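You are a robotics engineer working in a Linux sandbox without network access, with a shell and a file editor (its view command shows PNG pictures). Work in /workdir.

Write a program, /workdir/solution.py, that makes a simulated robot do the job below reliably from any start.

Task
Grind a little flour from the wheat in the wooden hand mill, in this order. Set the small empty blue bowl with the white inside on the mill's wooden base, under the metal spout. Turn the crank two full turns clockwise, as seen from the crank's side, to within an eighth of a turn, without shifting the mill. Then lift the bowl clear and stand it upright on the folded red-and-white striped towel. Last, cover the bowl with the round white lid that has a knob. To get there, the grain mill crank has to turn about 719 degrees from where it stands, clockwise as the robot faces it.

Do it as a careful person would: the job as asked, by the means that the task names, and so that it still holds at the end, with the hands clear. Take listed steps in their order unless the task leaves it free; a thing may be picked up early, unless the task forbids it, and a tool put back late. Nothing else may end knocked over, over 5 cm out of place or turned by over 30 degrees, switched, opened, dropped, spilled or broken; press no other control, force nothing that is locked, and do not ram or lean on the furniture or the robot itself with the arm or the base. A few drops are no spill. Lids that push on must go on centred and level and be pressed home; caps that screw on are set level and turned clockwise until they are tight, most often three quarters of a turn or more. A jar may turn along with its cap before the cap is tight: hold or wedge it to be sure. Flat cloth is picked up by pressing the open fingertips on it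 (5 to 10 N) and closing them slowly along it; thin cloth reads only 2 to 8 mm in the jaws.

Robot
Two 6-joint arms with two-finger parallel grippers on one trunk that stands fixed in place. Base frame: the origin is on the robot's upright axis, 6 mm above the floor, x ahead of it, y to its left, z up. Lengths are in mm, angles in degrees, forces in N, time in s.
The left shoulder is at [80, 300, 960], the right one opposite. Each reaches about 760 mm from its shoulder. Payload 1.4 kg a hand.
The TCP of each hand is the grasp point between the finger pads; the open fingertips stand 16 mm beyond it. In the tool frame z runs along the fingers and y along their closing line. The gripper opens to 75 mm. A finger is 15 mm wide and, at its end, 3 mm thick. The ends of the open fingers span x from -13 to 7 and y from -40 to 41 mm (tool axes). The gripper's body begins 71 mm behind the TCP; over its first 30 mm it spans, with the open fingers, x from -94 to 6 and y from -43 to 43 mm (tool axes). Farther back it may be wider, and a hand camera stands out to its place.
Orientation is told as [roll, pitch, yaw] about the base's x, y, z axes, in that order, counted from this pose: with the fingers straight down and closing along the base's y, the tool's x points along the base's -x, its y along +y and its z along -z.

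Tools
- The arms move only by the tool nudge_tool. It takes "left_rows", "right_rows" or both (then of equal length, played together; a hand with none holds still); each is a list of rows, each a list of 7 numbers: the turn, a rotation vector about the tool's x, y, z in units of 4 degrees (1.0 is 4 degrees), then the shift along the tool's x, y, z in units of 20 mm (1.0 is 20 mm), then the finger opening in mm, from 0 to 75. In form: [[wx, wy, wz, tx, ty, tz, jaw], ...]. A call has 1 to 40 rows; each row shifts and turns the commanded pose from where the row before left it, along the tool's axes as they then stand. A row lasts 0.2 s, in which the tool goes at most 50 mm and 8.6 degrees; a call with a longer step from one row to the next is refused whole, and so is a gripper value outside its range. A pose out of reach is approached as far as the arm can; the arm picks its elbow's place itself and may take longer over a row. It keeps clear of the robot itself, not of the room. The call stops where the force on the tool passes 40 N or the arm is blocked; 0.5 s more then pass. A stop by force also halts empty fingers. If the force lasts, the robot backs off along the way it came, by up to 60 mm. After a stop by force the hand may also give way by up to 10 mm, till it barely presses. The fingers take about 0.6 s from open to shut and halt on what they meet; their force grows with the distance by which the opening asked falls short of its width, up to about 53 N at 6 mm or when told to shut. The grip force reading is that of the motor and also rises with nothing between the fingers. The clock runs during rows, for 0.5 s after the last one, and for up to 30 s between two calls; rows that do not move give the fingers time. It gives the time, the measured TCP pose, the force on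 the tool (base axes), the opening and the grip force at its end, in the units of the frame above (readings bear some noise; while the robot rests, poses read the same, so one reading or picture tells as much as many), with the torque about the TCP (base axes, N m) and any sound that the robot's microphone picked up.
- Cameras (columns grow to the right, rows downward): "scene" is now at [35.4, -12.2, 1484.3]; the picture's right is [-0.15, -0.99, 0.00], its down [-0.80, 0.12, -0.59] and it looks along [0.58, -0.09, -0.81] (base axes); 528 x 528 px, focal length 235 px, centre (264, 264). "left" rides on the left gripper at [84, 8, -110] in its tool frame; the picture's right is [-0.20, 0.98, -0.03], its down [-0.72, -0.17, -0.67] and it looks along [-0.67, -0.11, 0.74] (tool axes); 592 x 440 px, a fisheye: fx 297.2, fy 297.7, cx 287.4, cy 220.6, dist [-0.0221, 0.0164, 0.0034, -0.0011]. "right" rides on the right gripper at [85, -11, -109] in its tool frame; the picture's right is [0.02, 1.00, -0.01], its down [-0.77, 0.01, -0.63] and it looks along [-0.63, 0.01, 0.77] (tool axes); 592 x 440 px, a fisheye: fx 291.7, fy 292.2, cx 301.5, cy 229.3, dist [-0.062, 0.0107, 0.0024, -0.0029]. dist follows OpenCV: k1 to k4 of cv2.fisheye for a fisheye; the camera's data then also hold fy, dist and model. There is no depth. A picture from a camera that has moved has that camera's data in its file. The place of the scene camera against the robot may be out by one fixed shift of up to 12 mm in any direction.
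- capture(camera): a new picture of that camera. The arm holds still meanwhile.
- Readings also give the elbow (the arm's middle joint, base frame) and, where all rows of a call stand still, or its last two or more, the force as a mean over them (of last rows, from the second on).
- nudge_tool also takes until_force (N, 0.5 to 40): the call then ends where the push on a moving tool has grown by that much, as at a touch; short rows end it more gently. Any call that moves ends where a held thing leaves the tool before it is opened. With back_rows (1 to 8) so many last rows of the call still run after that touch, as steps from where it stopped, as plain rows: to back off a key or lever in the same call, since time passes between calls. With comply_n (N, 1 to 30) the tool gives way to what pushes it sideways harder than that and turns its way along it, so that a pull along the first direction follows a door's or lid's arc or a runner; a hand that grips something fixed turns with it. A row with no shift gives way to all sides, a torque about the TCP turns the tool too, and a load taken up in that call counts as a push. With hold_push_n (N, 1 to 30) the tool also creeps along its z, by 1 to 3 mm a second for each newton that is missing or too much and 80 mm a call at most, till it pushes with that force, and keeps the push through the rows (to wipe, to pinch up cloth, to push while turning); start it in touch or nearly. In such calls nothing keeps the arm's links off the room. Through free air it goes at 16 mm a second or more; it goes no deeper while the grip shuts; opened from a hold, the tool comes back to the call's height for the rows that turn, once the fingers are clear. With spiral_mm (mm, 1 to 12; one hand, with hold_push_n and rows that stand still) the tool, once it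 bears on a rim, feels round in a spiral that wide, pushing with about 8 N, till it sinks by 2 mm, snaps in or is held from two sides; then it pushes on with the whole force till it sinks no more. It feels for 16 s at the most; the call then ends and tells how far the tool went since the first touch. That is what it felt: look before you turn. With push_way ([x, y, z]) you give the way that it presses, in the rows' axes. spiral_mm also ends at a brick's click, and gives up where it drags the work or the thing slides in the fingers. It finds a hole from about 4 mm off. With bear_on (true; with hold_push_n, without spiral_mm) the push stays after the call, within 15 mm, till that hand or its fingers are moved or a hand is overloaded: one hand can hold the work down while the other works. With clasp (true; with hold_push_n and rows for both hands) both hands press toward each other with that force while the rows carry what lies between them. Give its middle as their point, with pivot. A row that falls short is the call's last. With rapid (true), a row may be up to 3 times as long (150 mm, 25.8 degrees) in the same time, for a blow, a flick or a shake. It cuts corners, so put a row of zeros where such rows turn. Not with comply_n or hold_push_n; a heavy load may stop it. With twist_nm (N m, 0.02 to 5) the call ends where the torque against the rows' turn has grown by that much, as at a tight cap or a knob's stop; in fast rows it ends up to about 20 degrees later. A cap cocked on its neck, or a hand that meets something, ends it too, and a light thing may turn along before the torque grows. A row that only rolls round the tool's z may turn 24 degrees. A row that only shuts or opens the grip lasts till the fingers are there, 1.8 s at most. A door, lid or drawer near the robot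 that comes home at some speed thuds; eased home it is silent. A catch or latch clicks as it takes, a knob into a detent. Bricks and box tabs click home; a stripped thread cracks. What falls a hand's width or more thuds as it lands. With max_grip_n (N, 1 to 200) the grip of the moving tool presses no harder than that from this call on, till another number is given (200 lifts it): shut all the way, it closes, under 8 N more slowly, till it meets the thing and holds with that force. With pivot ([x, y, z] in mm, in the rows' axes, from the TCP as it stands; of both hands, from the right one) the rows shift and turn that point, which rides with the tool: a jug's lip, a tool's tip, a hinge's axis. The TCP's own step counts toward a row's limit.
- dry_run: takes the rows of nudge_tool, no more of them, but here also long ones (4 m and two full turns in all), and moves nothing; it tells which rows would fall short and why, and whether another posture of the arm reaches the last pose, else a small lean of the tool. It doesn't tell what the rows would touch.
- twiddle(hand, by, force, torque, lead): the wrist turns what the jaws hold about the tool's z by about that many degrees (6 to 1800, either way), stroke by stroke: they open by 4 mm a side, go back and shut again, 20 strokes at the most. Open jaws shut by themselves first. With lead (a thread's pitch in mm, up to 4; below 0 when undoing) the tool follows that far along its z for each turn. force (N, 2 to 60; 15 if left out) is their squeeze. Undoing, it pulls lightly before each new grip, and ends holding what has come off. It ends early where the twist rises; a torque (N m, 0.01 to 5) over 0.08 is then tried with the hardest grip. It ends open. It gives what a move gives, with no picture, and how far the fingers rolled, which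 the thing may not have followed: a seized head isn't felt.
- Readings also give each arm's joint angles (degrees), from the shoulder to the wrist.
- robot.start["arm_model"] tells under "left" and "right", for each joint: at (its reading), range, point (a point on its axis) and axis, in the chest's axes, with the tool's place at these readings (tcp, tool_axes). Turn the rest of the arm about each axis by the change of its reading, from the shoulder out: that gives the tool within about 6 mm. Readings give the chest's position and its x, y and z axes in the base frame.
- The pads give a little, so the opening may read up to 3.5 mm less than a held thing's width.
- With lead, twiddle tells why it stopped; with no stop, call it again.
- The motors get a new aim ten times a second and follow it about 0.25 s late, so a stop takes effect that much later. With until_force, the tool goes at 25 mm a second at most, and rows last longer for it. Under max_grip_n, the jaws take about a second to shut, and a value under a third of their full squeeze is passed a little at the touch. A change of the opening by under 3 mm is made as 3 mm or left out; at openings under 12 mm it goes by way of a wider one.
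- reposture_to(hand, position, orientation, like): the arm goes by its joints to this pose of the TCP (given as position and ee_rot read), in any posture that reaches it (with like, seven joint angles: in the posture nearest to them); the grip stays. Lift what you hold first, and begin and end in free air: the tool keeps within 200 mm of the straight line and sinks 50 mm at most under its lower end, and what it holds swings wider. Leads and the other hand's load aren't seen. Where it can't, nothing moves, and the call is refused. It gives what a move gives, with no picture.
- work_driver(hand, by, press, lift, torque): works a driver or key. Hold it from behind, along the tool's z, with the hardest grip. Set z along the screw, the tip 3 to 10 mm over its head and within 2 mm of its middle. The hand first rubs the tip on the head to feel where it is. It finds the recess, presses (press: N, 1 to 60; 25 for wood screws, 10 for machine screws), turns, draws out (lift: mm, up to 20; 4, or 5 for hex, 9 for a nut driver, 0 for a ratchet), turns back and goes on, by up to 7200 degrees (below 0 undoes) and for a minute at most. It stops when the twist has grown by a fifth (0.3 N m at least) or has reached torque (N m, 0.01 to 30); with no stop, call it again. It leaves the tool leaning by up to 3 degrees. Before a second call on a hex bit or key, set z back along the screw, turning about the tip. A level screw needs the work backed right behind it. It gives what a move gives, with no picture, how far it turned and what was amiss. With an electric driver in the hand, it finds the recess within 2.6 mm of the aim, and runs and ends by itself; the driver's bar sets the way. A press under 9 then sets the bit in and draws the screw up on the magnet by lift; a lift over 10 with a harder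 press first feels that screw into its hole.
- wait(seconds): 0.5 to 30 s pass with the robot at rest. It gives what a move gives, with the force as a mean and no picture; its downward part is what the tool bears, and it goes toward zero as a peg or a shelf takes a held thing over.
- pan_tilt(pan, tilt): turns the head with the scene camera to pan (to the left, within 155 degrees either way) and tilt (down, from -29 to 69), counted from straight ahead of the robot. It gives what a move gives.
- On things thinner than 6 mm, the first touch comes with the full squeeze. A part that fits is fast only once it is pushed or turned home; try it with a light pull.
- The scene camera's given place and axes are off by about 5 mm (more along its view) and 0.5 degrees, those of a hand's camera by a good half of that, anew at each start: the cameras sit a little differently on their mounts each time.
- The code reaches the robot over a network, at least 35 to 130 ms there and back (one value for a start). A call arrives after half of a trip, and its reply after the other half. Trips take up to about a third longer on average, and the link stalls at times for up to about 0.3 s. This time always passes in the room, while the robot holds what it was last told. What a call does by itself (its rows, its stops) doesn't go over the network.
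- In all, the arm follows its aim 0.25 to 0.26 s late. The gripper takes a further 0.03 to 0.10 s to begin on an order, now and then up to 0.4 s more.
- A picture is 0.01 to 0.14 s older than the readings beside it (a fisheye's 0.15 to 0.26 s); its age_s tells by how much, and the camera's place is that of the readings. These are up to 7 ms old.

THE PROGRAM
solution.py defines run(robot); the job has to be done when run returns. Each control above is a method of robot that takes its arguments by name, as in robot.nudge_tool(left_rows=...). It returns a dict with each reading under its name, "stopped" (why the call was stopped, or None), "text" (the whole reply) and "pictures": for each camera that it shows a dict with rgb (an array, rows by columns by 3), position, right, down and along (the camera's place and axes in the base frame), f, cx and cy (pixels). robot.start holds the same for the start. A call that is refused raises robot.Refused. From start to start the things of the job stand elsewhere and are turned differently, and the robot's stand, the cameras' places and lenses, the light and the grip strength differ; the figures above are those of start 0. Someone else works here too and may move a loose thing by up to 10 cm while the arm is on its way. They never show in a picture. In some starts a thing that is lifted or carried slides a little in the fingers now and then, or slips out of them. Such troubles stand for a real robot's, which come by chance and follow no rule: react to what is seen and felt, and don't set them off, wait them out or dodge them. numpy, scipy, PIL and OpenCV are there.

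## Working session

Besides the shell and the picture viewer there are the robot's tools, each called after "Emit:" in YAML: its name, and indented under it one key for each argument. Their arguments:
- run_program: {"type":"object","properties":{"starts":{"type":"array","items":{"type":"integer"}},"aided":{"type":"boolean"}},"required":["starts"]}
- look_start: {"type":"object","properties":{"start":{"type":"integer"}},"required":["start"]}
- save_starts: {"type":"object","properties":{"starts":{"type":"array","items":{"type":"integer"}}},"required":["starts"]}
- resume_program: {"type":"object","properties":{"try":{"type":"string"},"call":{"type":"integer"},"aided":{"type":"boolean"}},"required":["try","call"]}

Start 0 reads:
t: 0.0
left_position: [397.0, 298.8, 884.8]
left_ee_rot: [-0.3, -0.1, -0.4]
left_wrist_force: [-0.2, 0.5, -0.5]
left_wrist_torque: [-0.05, -0.05, 0.02]
left_width: 75.0
left_gripper_force: 0.1
left_joint angles: [0.1, 26.7, 0.0, 93.4, 59.8, 89.7, -0.3]
left_elbow: [198.1, 300.0, 1196.0]
right_position: [305.4, -298.9, 884.1]
right_ee_rot: [0.4, 0.0, 0.2]
right_wrist_force: [-0.4, 0.1, -0.6]
right_wrist_torque: [-0.02, 0.0, 0.0]
right_width: 75.0
right_gripper_force: 0.0
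right_joint angles: [0.0, 8.0, 0.0, 118.4, 53.6, 89.6, -0.2]
right_elbow: [117.2, -299.9, 1221.0]
chest position: [0.0, 0.1, 959.9]
chest axes: [[1.0, 0.0, 0.0], [0.0, 1.0, 0.0], [0.0, 0.0, 1.0]]
head pan, tilt: [-8.5, 54.0]
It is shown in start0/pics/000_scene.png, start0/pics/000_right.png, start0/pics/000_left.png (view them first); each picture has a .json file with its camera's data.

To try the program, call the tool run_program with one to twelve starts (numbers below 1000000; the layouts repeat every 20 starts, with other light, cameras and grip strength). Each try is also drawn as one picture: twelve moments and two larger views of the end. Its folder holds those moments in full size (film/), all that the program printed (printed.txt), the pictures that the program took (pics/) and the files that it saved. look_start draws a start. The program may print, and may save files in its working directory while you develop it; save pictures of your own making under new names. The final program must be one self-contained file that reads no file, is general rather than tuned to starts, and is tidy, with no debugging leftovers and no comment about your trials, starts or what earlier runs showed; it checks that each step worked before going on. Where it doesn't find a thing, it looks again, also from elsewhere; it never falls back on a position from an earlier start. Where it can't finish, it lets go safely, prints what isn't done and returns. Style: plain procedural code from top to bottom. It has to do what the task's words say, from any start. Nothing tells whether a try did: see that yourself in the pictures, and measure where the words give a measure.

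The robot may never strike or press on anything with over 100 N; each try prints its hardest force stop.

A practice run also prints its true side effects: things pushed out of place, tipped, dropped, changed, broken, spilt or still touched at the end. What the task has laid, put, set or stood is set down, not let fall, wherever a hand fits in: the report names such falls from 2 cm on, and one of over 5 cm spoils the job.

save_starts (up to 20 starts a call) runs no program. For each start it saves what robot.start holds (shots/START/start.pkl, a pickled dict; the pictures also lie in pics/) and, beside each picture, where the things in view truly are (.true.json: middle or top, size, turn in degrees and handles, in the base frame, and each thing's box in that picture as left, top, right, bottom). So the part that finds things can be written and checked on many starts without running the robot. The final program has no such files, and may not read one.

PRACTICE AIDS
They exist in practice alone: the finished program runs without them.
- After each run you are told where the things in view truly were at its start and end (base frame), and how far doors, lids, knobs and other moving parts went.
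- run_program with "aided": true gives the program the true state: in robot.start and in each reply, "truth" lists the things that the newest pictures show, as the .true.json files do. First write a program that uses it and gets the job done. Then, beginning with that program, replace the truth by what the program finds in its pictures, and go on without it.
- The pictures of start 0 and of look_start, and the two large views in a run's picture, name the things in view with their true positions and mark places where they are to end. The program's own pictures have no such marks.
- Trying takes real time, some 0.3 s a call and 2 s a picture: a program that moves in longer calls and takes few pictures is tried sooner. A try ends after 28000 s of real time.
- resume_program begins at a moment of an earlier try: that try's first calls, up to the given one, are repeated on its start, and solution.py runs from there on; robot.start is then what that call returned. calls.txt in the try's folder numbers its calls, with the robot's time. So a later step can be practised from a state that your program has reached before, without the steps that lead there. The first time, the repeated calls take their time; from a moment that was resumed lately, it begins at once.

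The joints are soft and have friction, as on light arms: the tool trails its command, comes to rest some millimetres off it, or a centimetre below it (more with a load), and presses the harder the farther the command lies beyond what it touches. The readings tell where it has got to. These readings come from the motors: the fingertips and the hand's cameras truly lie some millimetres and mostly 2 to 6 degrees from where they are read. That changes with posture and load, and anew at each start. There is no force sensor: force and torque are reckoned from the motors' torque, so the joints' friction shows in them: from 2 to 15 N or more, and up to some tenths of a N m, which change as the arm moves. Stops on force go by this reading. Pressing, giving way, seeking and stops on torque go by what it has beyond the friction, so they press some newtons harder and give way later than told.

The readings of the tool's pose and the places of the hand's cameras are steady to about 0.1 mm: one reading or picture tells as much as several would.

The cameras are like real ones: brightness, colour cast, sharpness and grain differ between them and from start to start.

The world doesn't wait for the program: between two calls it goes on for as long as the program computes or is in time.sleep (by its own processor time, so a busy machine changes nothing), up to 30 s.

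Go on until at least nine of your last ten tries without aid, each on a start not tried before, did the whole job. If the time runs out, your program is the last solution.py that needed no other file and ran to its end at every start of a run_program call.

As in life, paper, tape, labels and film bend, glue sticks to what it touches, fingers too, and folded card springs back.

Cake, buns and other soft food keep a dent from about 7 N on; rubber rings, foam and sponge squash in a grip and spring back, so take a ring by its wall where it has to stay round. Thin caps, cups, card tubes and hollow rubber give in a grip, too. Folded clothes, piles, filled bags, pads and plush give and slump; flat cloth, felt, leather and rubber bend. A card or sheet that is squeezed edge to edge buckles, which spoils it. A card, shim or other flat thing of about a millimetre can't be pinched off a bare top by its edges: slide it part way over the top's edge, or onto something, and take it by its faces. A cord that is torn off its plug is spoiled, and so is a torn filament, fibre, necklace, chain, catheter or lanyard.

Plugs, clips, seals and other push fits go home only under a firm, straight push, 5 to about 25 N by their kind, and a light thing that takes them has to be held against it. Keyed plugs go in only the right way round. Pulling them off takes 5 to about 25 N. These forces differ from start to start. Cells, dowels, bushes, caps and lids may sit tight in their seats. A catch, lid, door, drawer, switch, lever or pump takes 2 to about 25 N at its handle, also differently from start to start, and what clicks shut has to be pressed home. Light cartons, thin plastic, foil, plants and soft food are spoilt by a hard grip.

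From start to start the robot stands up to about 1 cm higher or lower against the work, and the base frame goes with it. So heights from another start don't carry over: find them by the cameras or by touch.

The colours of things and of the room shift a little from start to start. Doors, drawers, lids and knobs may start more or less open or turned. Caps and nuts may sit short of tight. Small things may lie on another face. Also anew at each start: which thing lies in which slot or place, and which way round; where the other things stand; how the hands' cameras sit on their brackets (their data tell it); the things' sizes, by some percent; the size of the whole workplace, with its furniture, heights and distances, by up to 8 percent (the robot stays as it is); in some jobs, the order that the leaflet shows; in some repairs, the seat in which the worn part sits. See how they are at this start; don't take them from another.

```bash
cd /workdir; ls -laR . | head -50; cat start0/pics/*.json; nproc; free -g; python3 -c "import cv2, scipy, numpy; print(cv2.__version__, scipy.__version__, numpy.__version__)"; pip list 2>/dev/null
```

```text
.:
total 16
drwxr-xr-x  4 agent agent 4096 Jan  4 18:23 .
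drwxr-xr-x 22 root  root  4096 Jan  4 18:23 ..
drwxr-xr-x  2 agent agent 4096 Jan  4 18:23 pics
drwxr-xr-x  3 agent agent 4096 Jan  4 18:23 start0

./pics:
total 8
drwxr-xr-x 2 agent agent 4096 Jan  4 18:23 .
drwxr-xr-x 4 agent agent 4096 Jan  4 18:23 ..

./start0:
total 12
drwxr-xr-x 3 agent agent 4096 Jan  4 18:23 .
drwxr-xr-x 4 agent agent 4096 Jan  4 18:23 ..
drwxr-xr-x 2 agent agent 4096 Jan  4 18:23 pics

./start0/pics:
total 1344
drwxr-xr-x 2 agent agent   4096 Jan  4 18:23 .
drwxr-xr-x 3 agent agent   4096 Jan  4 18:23 ..
-rw-r--r-- 1 agent agent    273 Jan  1  1970 000_left.json
-rw-r--r-- 1 agent agent 440275 Jan  1  1970 000_left.png
-rw-r--r-- 1 agent agent    269 Jan  1  1970 000_right.json
-rw-r--r-- 1 agent agent 446355 Jan  1  1970 000_right.png
-rw-r--r-- 1 agent agent    195 Jan  1  1970 000_scene.json
-rw-r--r-- 1 agent agent 465035 Jan  1  1970 000_scene.png
{"position": [314.0, 307.3, 995.0], "right": [0.2057, 0.9782, 0.0293], "down": [0.7165, -0.1709, 0.6763], "along": [0.6665, -0.1181, -0.7361], "f": 297.2, "cx": 287.4, "cy": 220.6, "fy": 297.7, "dist": [-0.0221, 0.0164, 0.0034, -0.0011], "model": "fisheye", "age_s": 0.219}{"position": [220.2, -310.3, 993.2], "right": [-0.02, 0.9997, 0.0127], "down": [0.7731, 0.0074, 0.6342], "along": [0.634, 0.0225, -0.7731], "f": 291.7, "cx": 301.5, "cy": 229.3, "fy": 292.2, "dist": [-0.062, 0.0107, 0.0024, -0.0029], "model": "fisheye", "age_s": 0.186}{"position": [35.4, -12.2, 1484.3], "right": [-0.1481, -0.989, 0.0], "down": [-0.7998, 0.1198, -0.5882], "along": [0.5817, -0.0871, -0.8087], "f": 235.2, "cx": 264.0, "cy": 264.0, "age_s": 0.054}2
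               total        used        free      shared  buff/cache   available
Mem:               3           0           3           0           0           3
Swap:              0           0           0
4.12.0 1.16.1 2.3.5
```

View /workdir/start0/pics/000_scene.png

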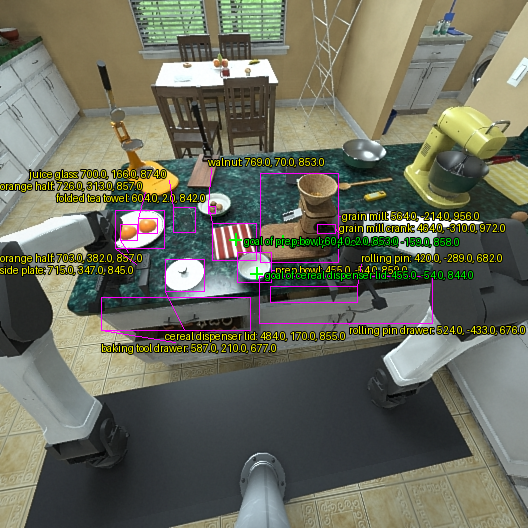

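View /workdir/start0/pics/000_right.png

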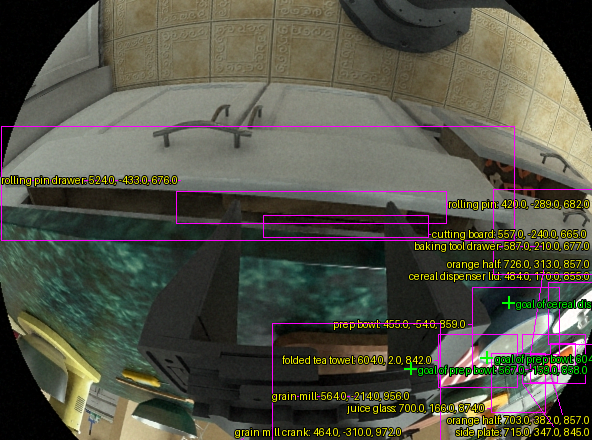

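View /workdir/start0/pics/000_left.png

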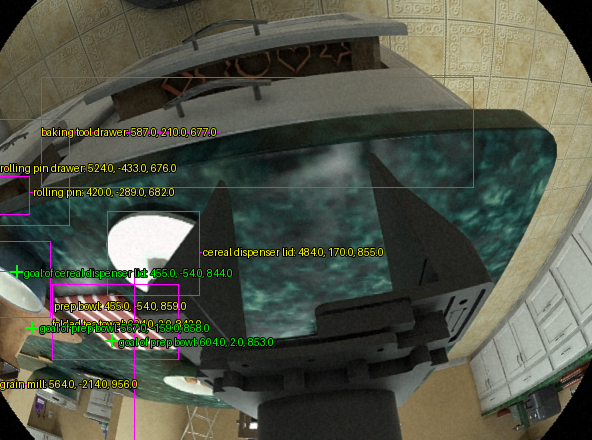

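Emit:
save_starts:
  starts: [0,1,2,3,4,5,6,7,8,9,10,11,12,13,14,15,16,17,18,19]

```text
shots/0: start.pkl, pics/000_scene.true.json, pics/000_right.true.json, pics/000_left.true.json
shots/1: start.pkl, pics/000_scene.true.json, pics/000_right.true.json, pics/000_left.true.json
shots/2: start.pkl, pics/000_scene.true.json, pics/000_right.true.json, pics/000_left.true.json
shots/3: start.pkl, pics/000_scene.true.json, pics/000_right.true.json, pics/000_left.true.json
shots/4: start.pkl, pics/000_scene.true.json, pics/000_right.true.json, pics/000_left.true.json
shots/5: start.pkl, pics/000_scene.true.json, pics/000_right.true.json, pics/000_left.true.json
shots/6: start.pkl, pics/000_scene.true.json, pics/000_right.true.json, pics/000_left.true.json
shots/7: start.pkl, pics/000_scene.true.json, pics/000_right.true.json, pics/000_left.true.json
shots/8: start.pkl, pics/000_scene.true.json, pics/000_right.true.json, pics/000_left.true.json
shots/9: start.pkl, pics/000_scene.true.json, pics/000_right.true.json, pics/000_left.true.json
shots/10: start.pkl, pics/000_scene.true.json, pics/000_right.true.json, pics/000_left.true.json
shots/11: start.pkl, pics/000_scene.true.json, pics/000_right.true.json, pics/000_left.true.json
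shots/12: start.pkl, pics/000_scene.true.json, pics/000_right.true.json, pics/000_left.true.json
shots/13: start.pkl, pics/000_scene.true.json, pics/000_right.true.json, pics/000_left.true.json
shots/14: start.pkl, pics/000_scene.true.json, pics/000_right.true.json, pics/000_left.true.json
shots/15: start.pkl, pics/000_scene.true.json, pics/000_right.true.json, pics/000_left.true.json
shots/16: start.pkl, pics/000_scene.true.json, pics/000_right.true.json, pics/000_left.true.json
shots/17: start.pkl, pics/000_scene.true.json, pics/000_right.true.json, pics/000_left.true.json
shots/18: start.pkl, pics/000_scene.true.json, pics/000_right.true.json, pics/000_left.true.json
shots/19: start.pkl, pics/000_scene.true.json, pics/000_right.true.json, pics/000_left.true.json
```

```bash
cd /workdir; ls shots/0 shots/0/pics; python3 -m json.tool --compact shots/0/pics/000_scene.true.json; python3 -c "
import pickle
s=pickle.load(open('shots/0/start.pkl','rb'))
for k,v in s.items():
    if k=='pictures':
        for c,p in v.items(): print(c,{a:(b if a!='rgb' else b.shape) for a,b in p.items()})
    else: print(k,v)
"; python3 -V; python3 -c "import torch" ; python3 -c "import sklearn"; python3 -c "import matplotlib"; python3 -c "import numba"; which gcc g++ cc
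```

```text
shots/0:
pics
start.pkl

shots/0/pics:
000_left.json
000_left.png
000_left.true.json
000_right.json
000_right.png
000_right.true.json
000_scene.json
000_scene.png
000_scene.true.json
{"time_s":0.0,"things":[{"name":"prep bowl","centre":[455.0,-54.0,859.0],"size":[107.0,102.0,47.0],"yaw":75.0,"tilt":0,"foot_top_z":[835.0,882.0],"box":[237,252,271,282]},{"name":"grain mill's tray","top":[567.0,-159.0,858.0],"size":[110.0,110.0],"yaw":177.0},{"name":"grain mill crank","centre":[464.0,-310.0,972.0],"handles":[[443.0,-331.0,972.0]],"moves":"turns","axis":[1.0,-0.06,0.0],"pivot":[500.0,-265.0,973.0],"now":0.7,"shut_open":[0.0,360.0],"box":[317,224,335,233]},{"name":"folded tea towel","centre":[604.0,2.0,842.0],"corners":[[526.0,66.0,845.0],[531.0,-68.0,845.0],[681.0,-62.0,845.0],[676.0,71.0,845.0]],"top_z":850.0,"box":[212,223,256,260]},{"name":"cereal dispenser lid","centre":[484.0,170.0,855.0],"size":[123.0,123.0,41.0],"yaw":4.0,"tilt":0,"foot_top_z":[835.0,876.0],"handles":[[484.0,170.0,868.0]],"box":[165,259,204,291]},{"name":"rolling pin","centre":[420.0,-289.0,682.0],"size":[367.0,50.0,50.0],"yaw":-92.0,"tilt":9,"foot_top_z":[653.0,710.0],"box":[270,286,357,302]},{"name":"grain mill","centre":[564.0,-214.0,956.0],"size":[166.0,239.0,242.0],"yaw":177.0,"tilt":0,"foot_top_z":[835.0,1077.0],"box":[260,173,338,262]},{"name":"baking tool drawer","centre":[587.0,210.0,677.0],"handles":[[384.0,217.0,696.0]],"moves":"slides","axis":[-1.0,0.03,0.0],"now":0.0,"shut_open":[0.0,373.0],"box":[101,297,250,330]},{"name":"orange half","centre":[703.0,382.0,857.0],"size":[66.0,66.0,34.0],"yaw":108.0,"tilt":0,"foot_top_z":[840.0,873.0],"box":[120,224,137,240]},{"name":"side plate","centre":[715.0,347.0,845.0],"size":[196.0,186.0,19.0],"yaw":108.0,"tilt":0,"foot_top_z":[835.0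,854.0],"box":[115,210,164,248]},{"name":"rolling pin drawer","centre":[524.0,-433.0,676.0],"handles":[[322.0,-426.0,696.0]],"moves":"slides","axis":[-1.0,0.03,0.0],"now":39.4,"shut_open":[0.0,373.0],"box":[259,276,432,323]},{"name":"orange half","centre":[726.0,313.0,857.0],"size":[66.0,66.0,34.0],"yaw":108.0,"tilt":0,"foot_top_z":[840.0,873.0],"box":[138,218,157,233]},{"name":"juice glass","centre":[700.0,166.0,874.0],"size":[62.0,59.0,78.0],"yaw":136.0,"tilt":0,"foot_top_z":[835.0,913.0],"box":[173,207,195,232]},{"name":"cutting board","centre":[557.0,-240.0,665.0],"size":[251.0,165.0,15.0],"yaw":-93.0,"tilt":0,"foot_top_z":[657.0,673.0]},{"name":"walnut","centre":[769.0,70.0,853.0],"size":[31.0,27.0,26.0],"yaw":-133.0,"tilt":0,"foot_top_z":[841.0,866.0],"box":[208,206,215,213]}]}
stopped None
text t: 0.0
left_position: [397.0, 298.8, 884.8]
left_ee_rot: [-0.3, -0.1, -0.4]
left_wrist_force: [-0.2, 0.5, -0.5]
left_wrist_torque: [-0.05, -0.05, 0.02]
left_width: 75.0
left_gripper_force: 0.1
left_joint angles: [0.1, 26.7, 0.0, 93.4, 59.8, 89.7, -0.3]
left_elbow: [198.1, 300.0, 1196.0]
right_position: [305.4, -298.9, 884.1]
right_ee_rot: [0.4, 0.0, 0.2]
right_wrist_force: [-0.4, 0.1, -0.6]
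right_wrist_torque: [-0.02, 0.0, 0.0]
right_width: 75.0
right_gripper_force: 0.0
right_joint angles: [0.0, 8.0, 0.0, 118.4, 53.6, 89.6, -0.2]
right_elbow: [117.2, -299.9, 1221.0]
chest position: [0.0, 0.1, 959.9]
chest axes: [[1.0, 0.0, 0.0], [0.0, 1.0, 0.0], [0.0, 0.0, 1.0]]
head pan, tilt: [-8.5, 54.0]
t 0.0
left_position [397.0, 298.8, 884.8]
left_ee_rot [-0.3, -0.1, -0.4]
left_wrist_force [-0.2, 0.5, -0.5]
left_wrist_torque [-0.05, -0.05, 0.02]
left_width 75.0
left_gripper_force 0.1
left_joint angles [0.1, 26.7, 0.0, 93.4, 59.8, 89.7, -0.3]
left_elbow [198.1, 300.0, 1196.0]
right_position [305.4, -298.9, 884.1]
right_ee_rot [0.4, 0.0, 0.2]
right_wrist_force [-0.4, 0.1, -0.6]
right_wrist_torque [-0.02, 0.0, 0.0]
right_width 75.0
right_gripper_force 0.0
right_joint angles [0.0, 8.0, 0.0, 118.4, 53.6, 89.6, -0.2]
right_elbow [117.2, -299.9, 1221.0]
chest position [0.0, 0.1, 959.9]
chest axes [[1.0, 0.0, 0.0], [0.0, 1.0, 0.0], [0.0, 0.0, 1.0]]
head pan, tilt [-8.5, 54.0]
scene {'position': array([  35.4,  -12.2, 1484.3]), 'right': array([-0.1481, -0.989 ,  0.    ]), 'down': array([-0.7998,  0.1198, -0.5882]), 'along': array([ 0.5817, -0.0871, -0.8087]), 'f': 235.2, 'cx': 264.0, 'cy': 264.0, 'age_s': 0.054, 'rgb': (528, 528, 3)}
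right {'position': array([ 220.2, -310.3,  993.2]), 'right': array([-0.02  ,  0.9997,  0.0127]), 'down': array([0.7731, 0.0074, 0.6342]), 'along': array([ 0.634 ,  0.0225, -0.7731]), 'f': 291.7, 'cx': 301.5, 'cy': 229.3, 'fy': 292.2, 'dist': array([-0.062 ,  0.0107,  0.0024, -0.0029]), 'model': 'fisheye', 'age_s': 0.186, 'rgb': (440, 592, 3)}
left {'position': array([314. , 307.3, 995. ]), 'right': array([0.2057, 0.9782, 0.0293]), 'down': array([ 0.7165, -0.1709,  0.6763]), 'along': array([ 0.6665, -0.1181, -0.7361]), 'f': 297.2, 'cx': 287.4, 'cy': 220.6, 'fy': 297.7, 'dist': array([-0.0221,  0.0164,  0.0034, -0.0011]), 'model': 'fisheye', 'age_s': 0.219, 'rgb': (440, 592, 3)}
arm_model {'left': {'at': [0.08, 26.65, 0.0, 93.41, 59.85, 89.67, -0.33], 'range': [[-148.0, 173.0], [-88.0, 118.0], [0.0, 0.0], [2.0, 175.0], [-88.0, 88.0], [2.0, 178.0], [-118.0, 118.0]], 'point': [[60.0, 300.0, -40.9], [80.0, 299.9, 0.0], [80.0, 299.9, 0.0], [198.4, 299.8, 236.0], [440.5, 299.4, 165.2], [480.1, 299.4, 91.2], [440.7, 299.3, 55.9]], 'axis': [[0.0, 0.0, -1.0], [0.0014, 1.0, 0.0], [0.0, 0.0, 0.0], [0.0014, 1.0, 0.0], [0.0014, 1.0, 0.0], [1.0, -0.0014, 0.0016], [-0.0016, 0.0057, 1.0]], 'slides': [False, False, False, False, False, False, False], 'tcp': [396.9, 298.8, -75.2], 'tool_axes': [[-1.0, 0.0071, -0.0016], [0.0071, 1.0, -0.0057], [0.0016, -0.0057, -1.0]]}, 'right': {'at': [0.02, 7.96, 0.0, 118.45, 53.59, 89.58, -0.22], 'range': [[-148.0, 173.0], [-88.0, 118.0], [0.0, 0.0], [2.0, 175.0], [-88.0, 88.0], [2.0, 178.0], [-118.0, 118.0]], 'point': [[60.0, -300.0, -40.9], [80.0, -300.0, 0.0], [80.0, -300.0, 0.0], [116.6, -300.0, 261.5], [349.3, -299.9, 164.3], [388.8, -299.9, 90.3], [349.4, -299.6, 55.0]], 'axis': [[0.0, 0.0, 1.0], [-0.0004, 1.0, 0.0], [0.0, 0.0, 0.0], [-0.0004, 1.0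, 0.0], [-0.0004, 1.0, 0.0], [-1.0, -0.0004, 0.0], [0.0, 0.0074, -1.0]], 'slides': [False, False, False, False, False, False, False], 'tcp': [305.4, -298.8, -76.0], 'tool_axes': [[-1.0, -0.0043, -0.0001], [-0.0043, 1.0, 0.0074], [0.0, 0.0074, -1.0]]}}
Python 3.13.15Traceback (most recent call last):
  File "<string>", line 1, in <module>
    import torch
ModuleNotFoundError: No module named 'torch'
Traceback (most recent call last):
  File "<string>", line 1, in <module>
    import sklearn
ModuleNotFoundError: No module named 'sklearn'
Traceback (most recent call last):
  File "<string>", line 1, in <module>
    import matplotlib
ModuleNotFoundError: No module named 'matplotlib'
Traceback (most recent call last):
  File "<string>", line 1, in <module>
    import numba
ModuleNotFoundError: No module named 'numba'
which: no gcc in (/usr/local/sbin:/usr/local/bin:/usr/sbin:/usr/bin:/sbin:/bin)
which: no g++ in (/usr/local/sbin:/usr/local/bin:/usr/sbin:/usr/bin:/sbin:/bin)
which: no cc in (/usr/local/sbin:/usr/local/bin:/usr/sbin:/usr/bin:/sbin:/bin)
```

```bash
cd /workdir; mkdir -p dev; cat > dev/mont.py <<'E'
import cv2,numpy as np,pickle
for g in range(5):
    ims=[]
    for i in range(g*4,g*4+4):
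        s=pickle.load(open(f'shots/{i}/start.pkl','rb'))
        im=s['pictures']['scene']['rgb'][120:360,90:450,::-1]
        im=cv2.resize(im,None,fx=2.5,fy=2.5,interpolation=cv2.INTER_CUBIC)
        cv2.putText(im,str(i),(10,30),0,1,(0,0,255),2)
        ims.append(im)
    cv2.imwrite(f'dev/m{g}.png',np.vstack([np.hstack(ims[:2]),np.hstack(ims[2:])]))
E
python3 dev/mont.py
```

```text
(no output)
```

View /workdir/dev/m0.png

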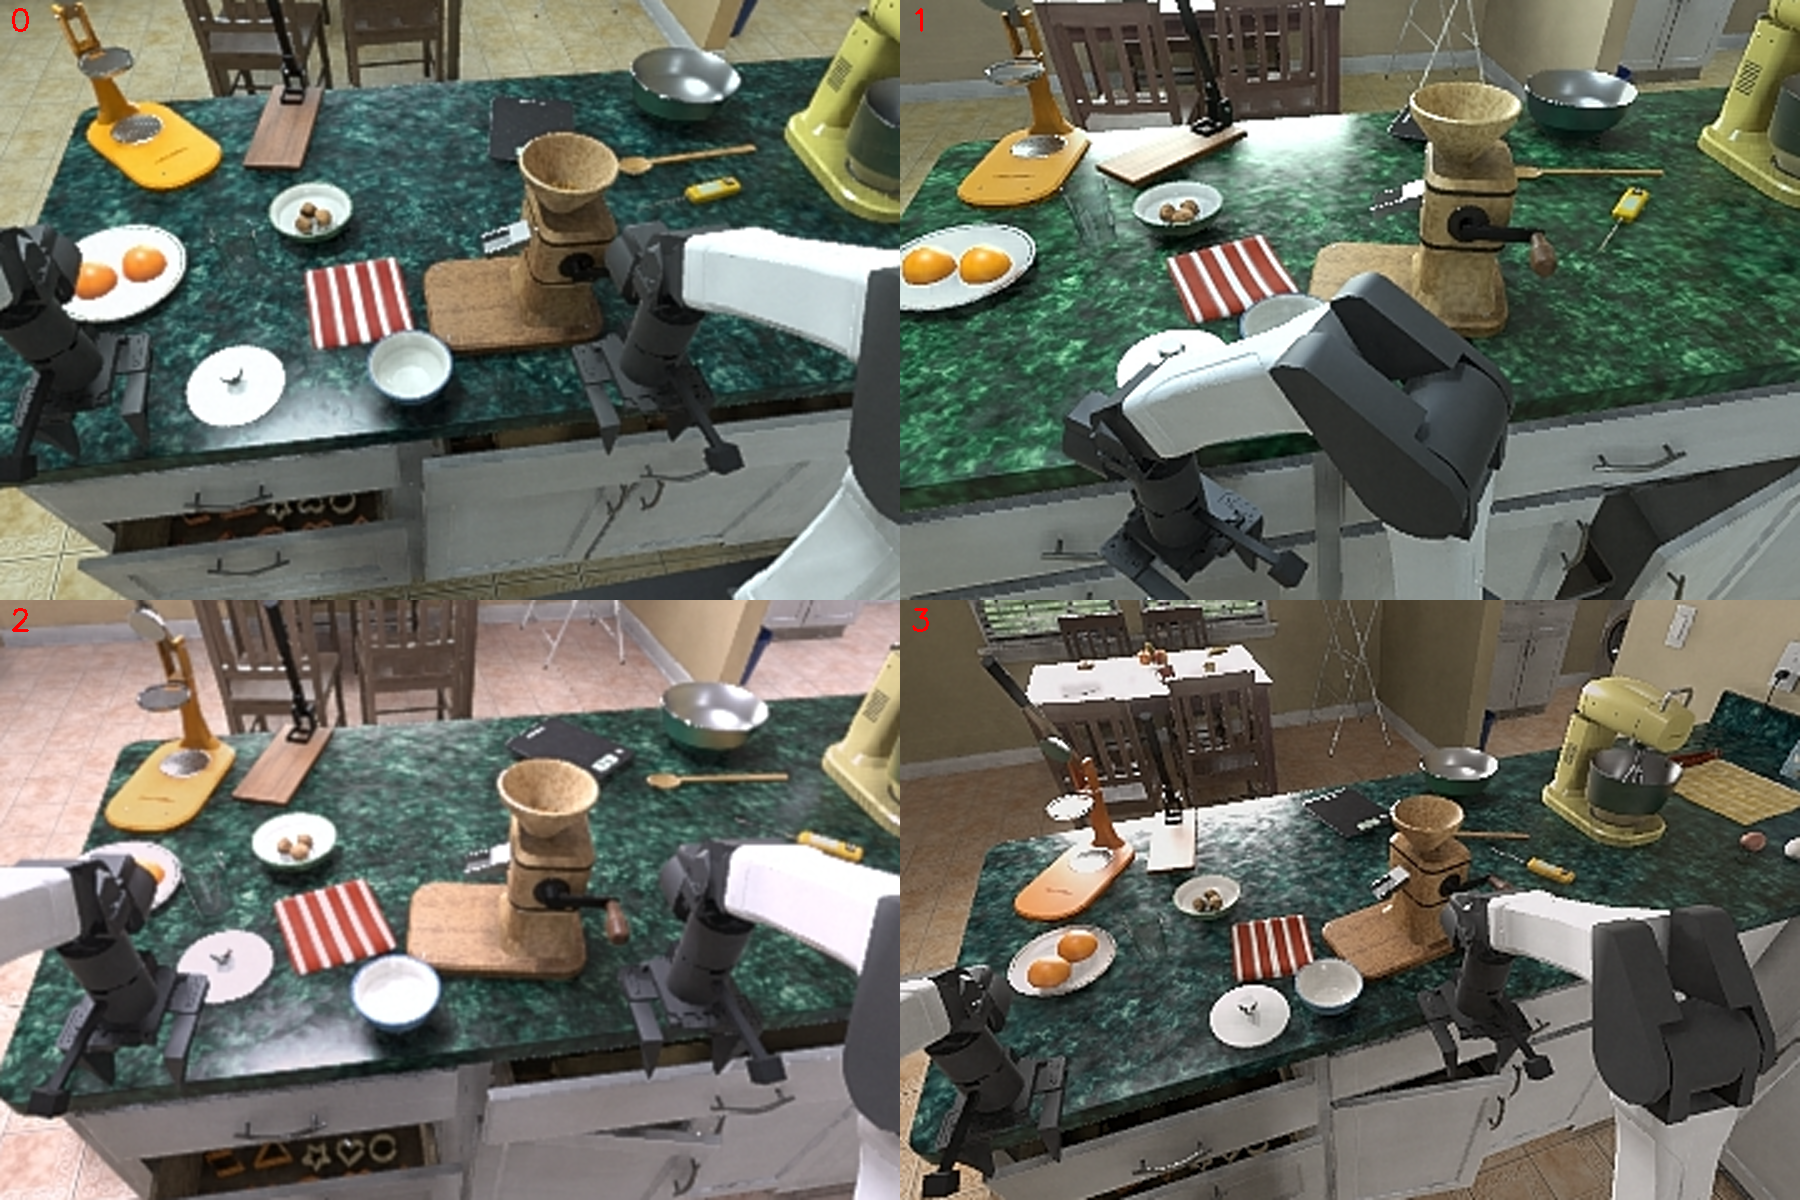

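View /workdir/dev/m1.png

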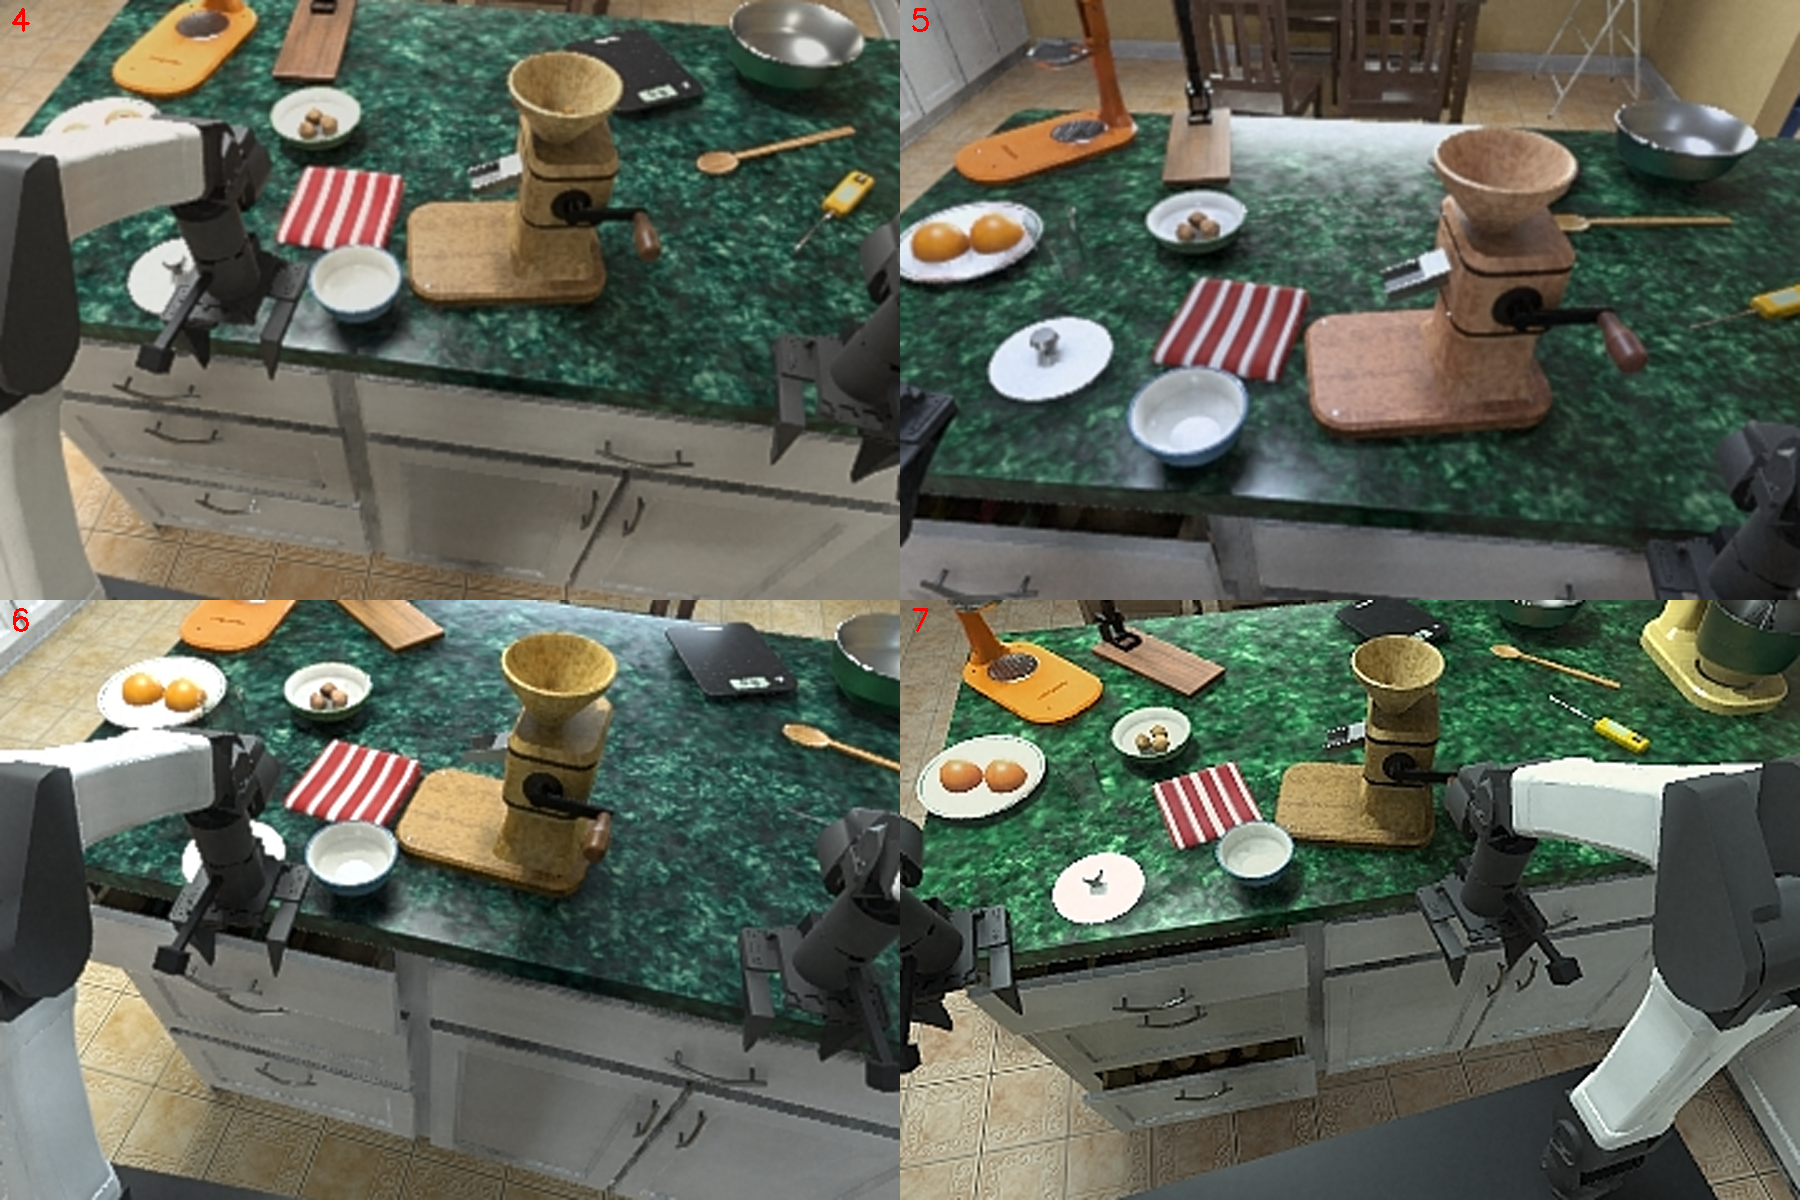

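View /workdir/dev/m2.png

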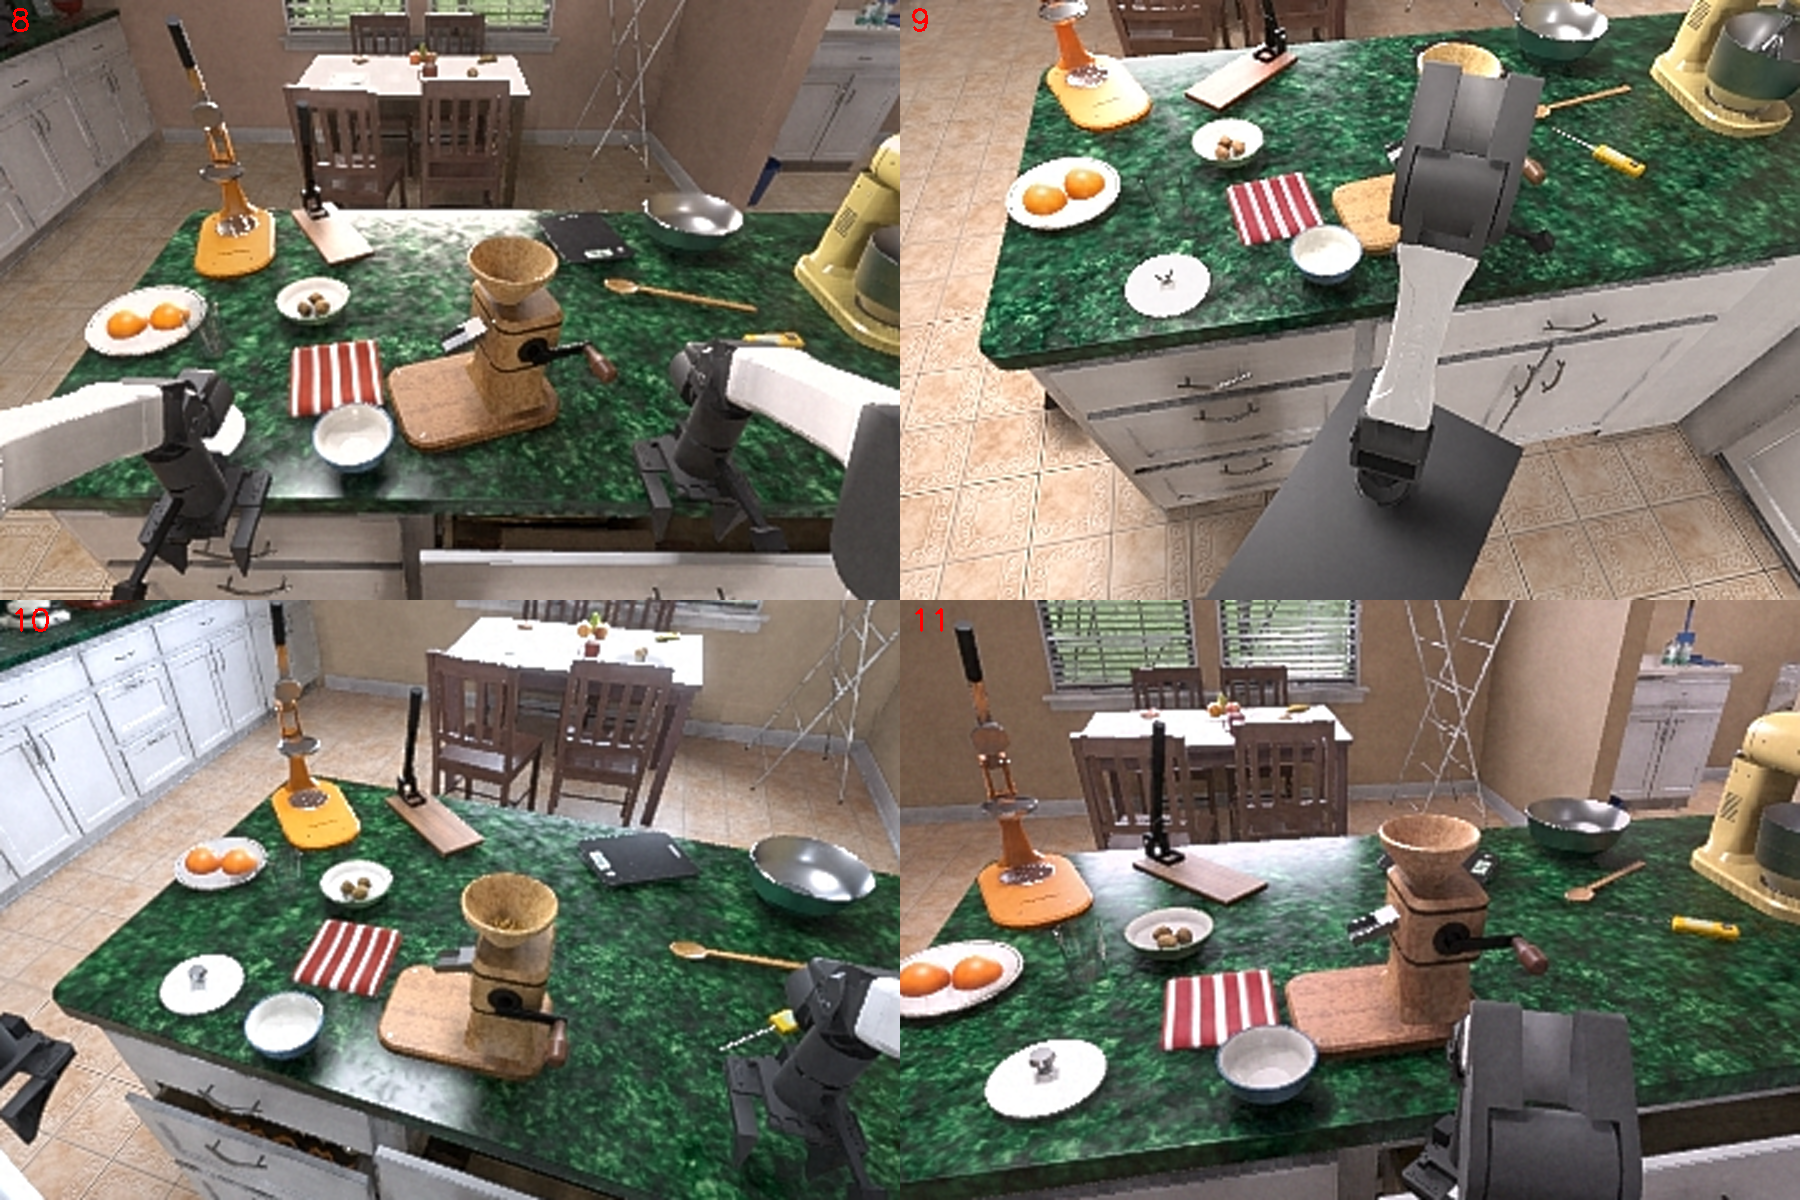

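```bash
cd /workdir; cat > dev/truth.py <<'E'
import json,pickle,sys
for i in range(20):
    t=json.load(open(f'shots/{i}/pics/000_scene.true.json'))['things']
    s=pickle.load(open(f'shots/{i}/start.pkl','rb'))
    d={x['name']:x for x in t}
    b=d.get('prep bowl');m=d['grain mill'];c=d.get('grain mill crank');tr=d.get("grain mill's tray");l=d['cereal dispenser lid'];w=d['folded tea towel']
    I=lambda v:[int(x) for x in v]
    print(i,'bowl',I(b['centre']),I(b['size']),'mill',I(m['centre']),I(m['size']),m['yaw'],'z0',m['foot_top_z'][0],'tray',tr and I(tr['top']),'\n   crank',c and (I(c['pivot']),I(c['handles'][0]),c['axis'],c['now']),'lid',I(l['centre']),I(l['size']),'towel',I(w['centre']),w['top_z'], s['head pan, tilt'])
E
python3 dev/truth.py
```

```text
0 bowl [455, -54, 859] [107, 102, 47] mill [564, -214, 956] [166, 239, 242] 177.0 z0 835.0 tray [567, -159, 858] 
   crank ([500, -265, 973], [443, -331, 972], [1.0, -0.06, 0.0], 0.7) lid [484, 170, 855] [123, 123, 41] towel [604, 2, 842] 850.0 [-8.5, 54.0]Traceback (most recent call last):
  File "/workdir/dev/truth.py", line 6, in <module>
    b=d.get('prep bowl');m=d['grain mill'];c=d.get('grain mill crank');tr=d.get("grain mill's tray");l=d['cereal dispenser lid'];w=d['folded tea towel']
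                           ~^^^^^^^^^^^^^^
KeyError: 'grain mill'
```

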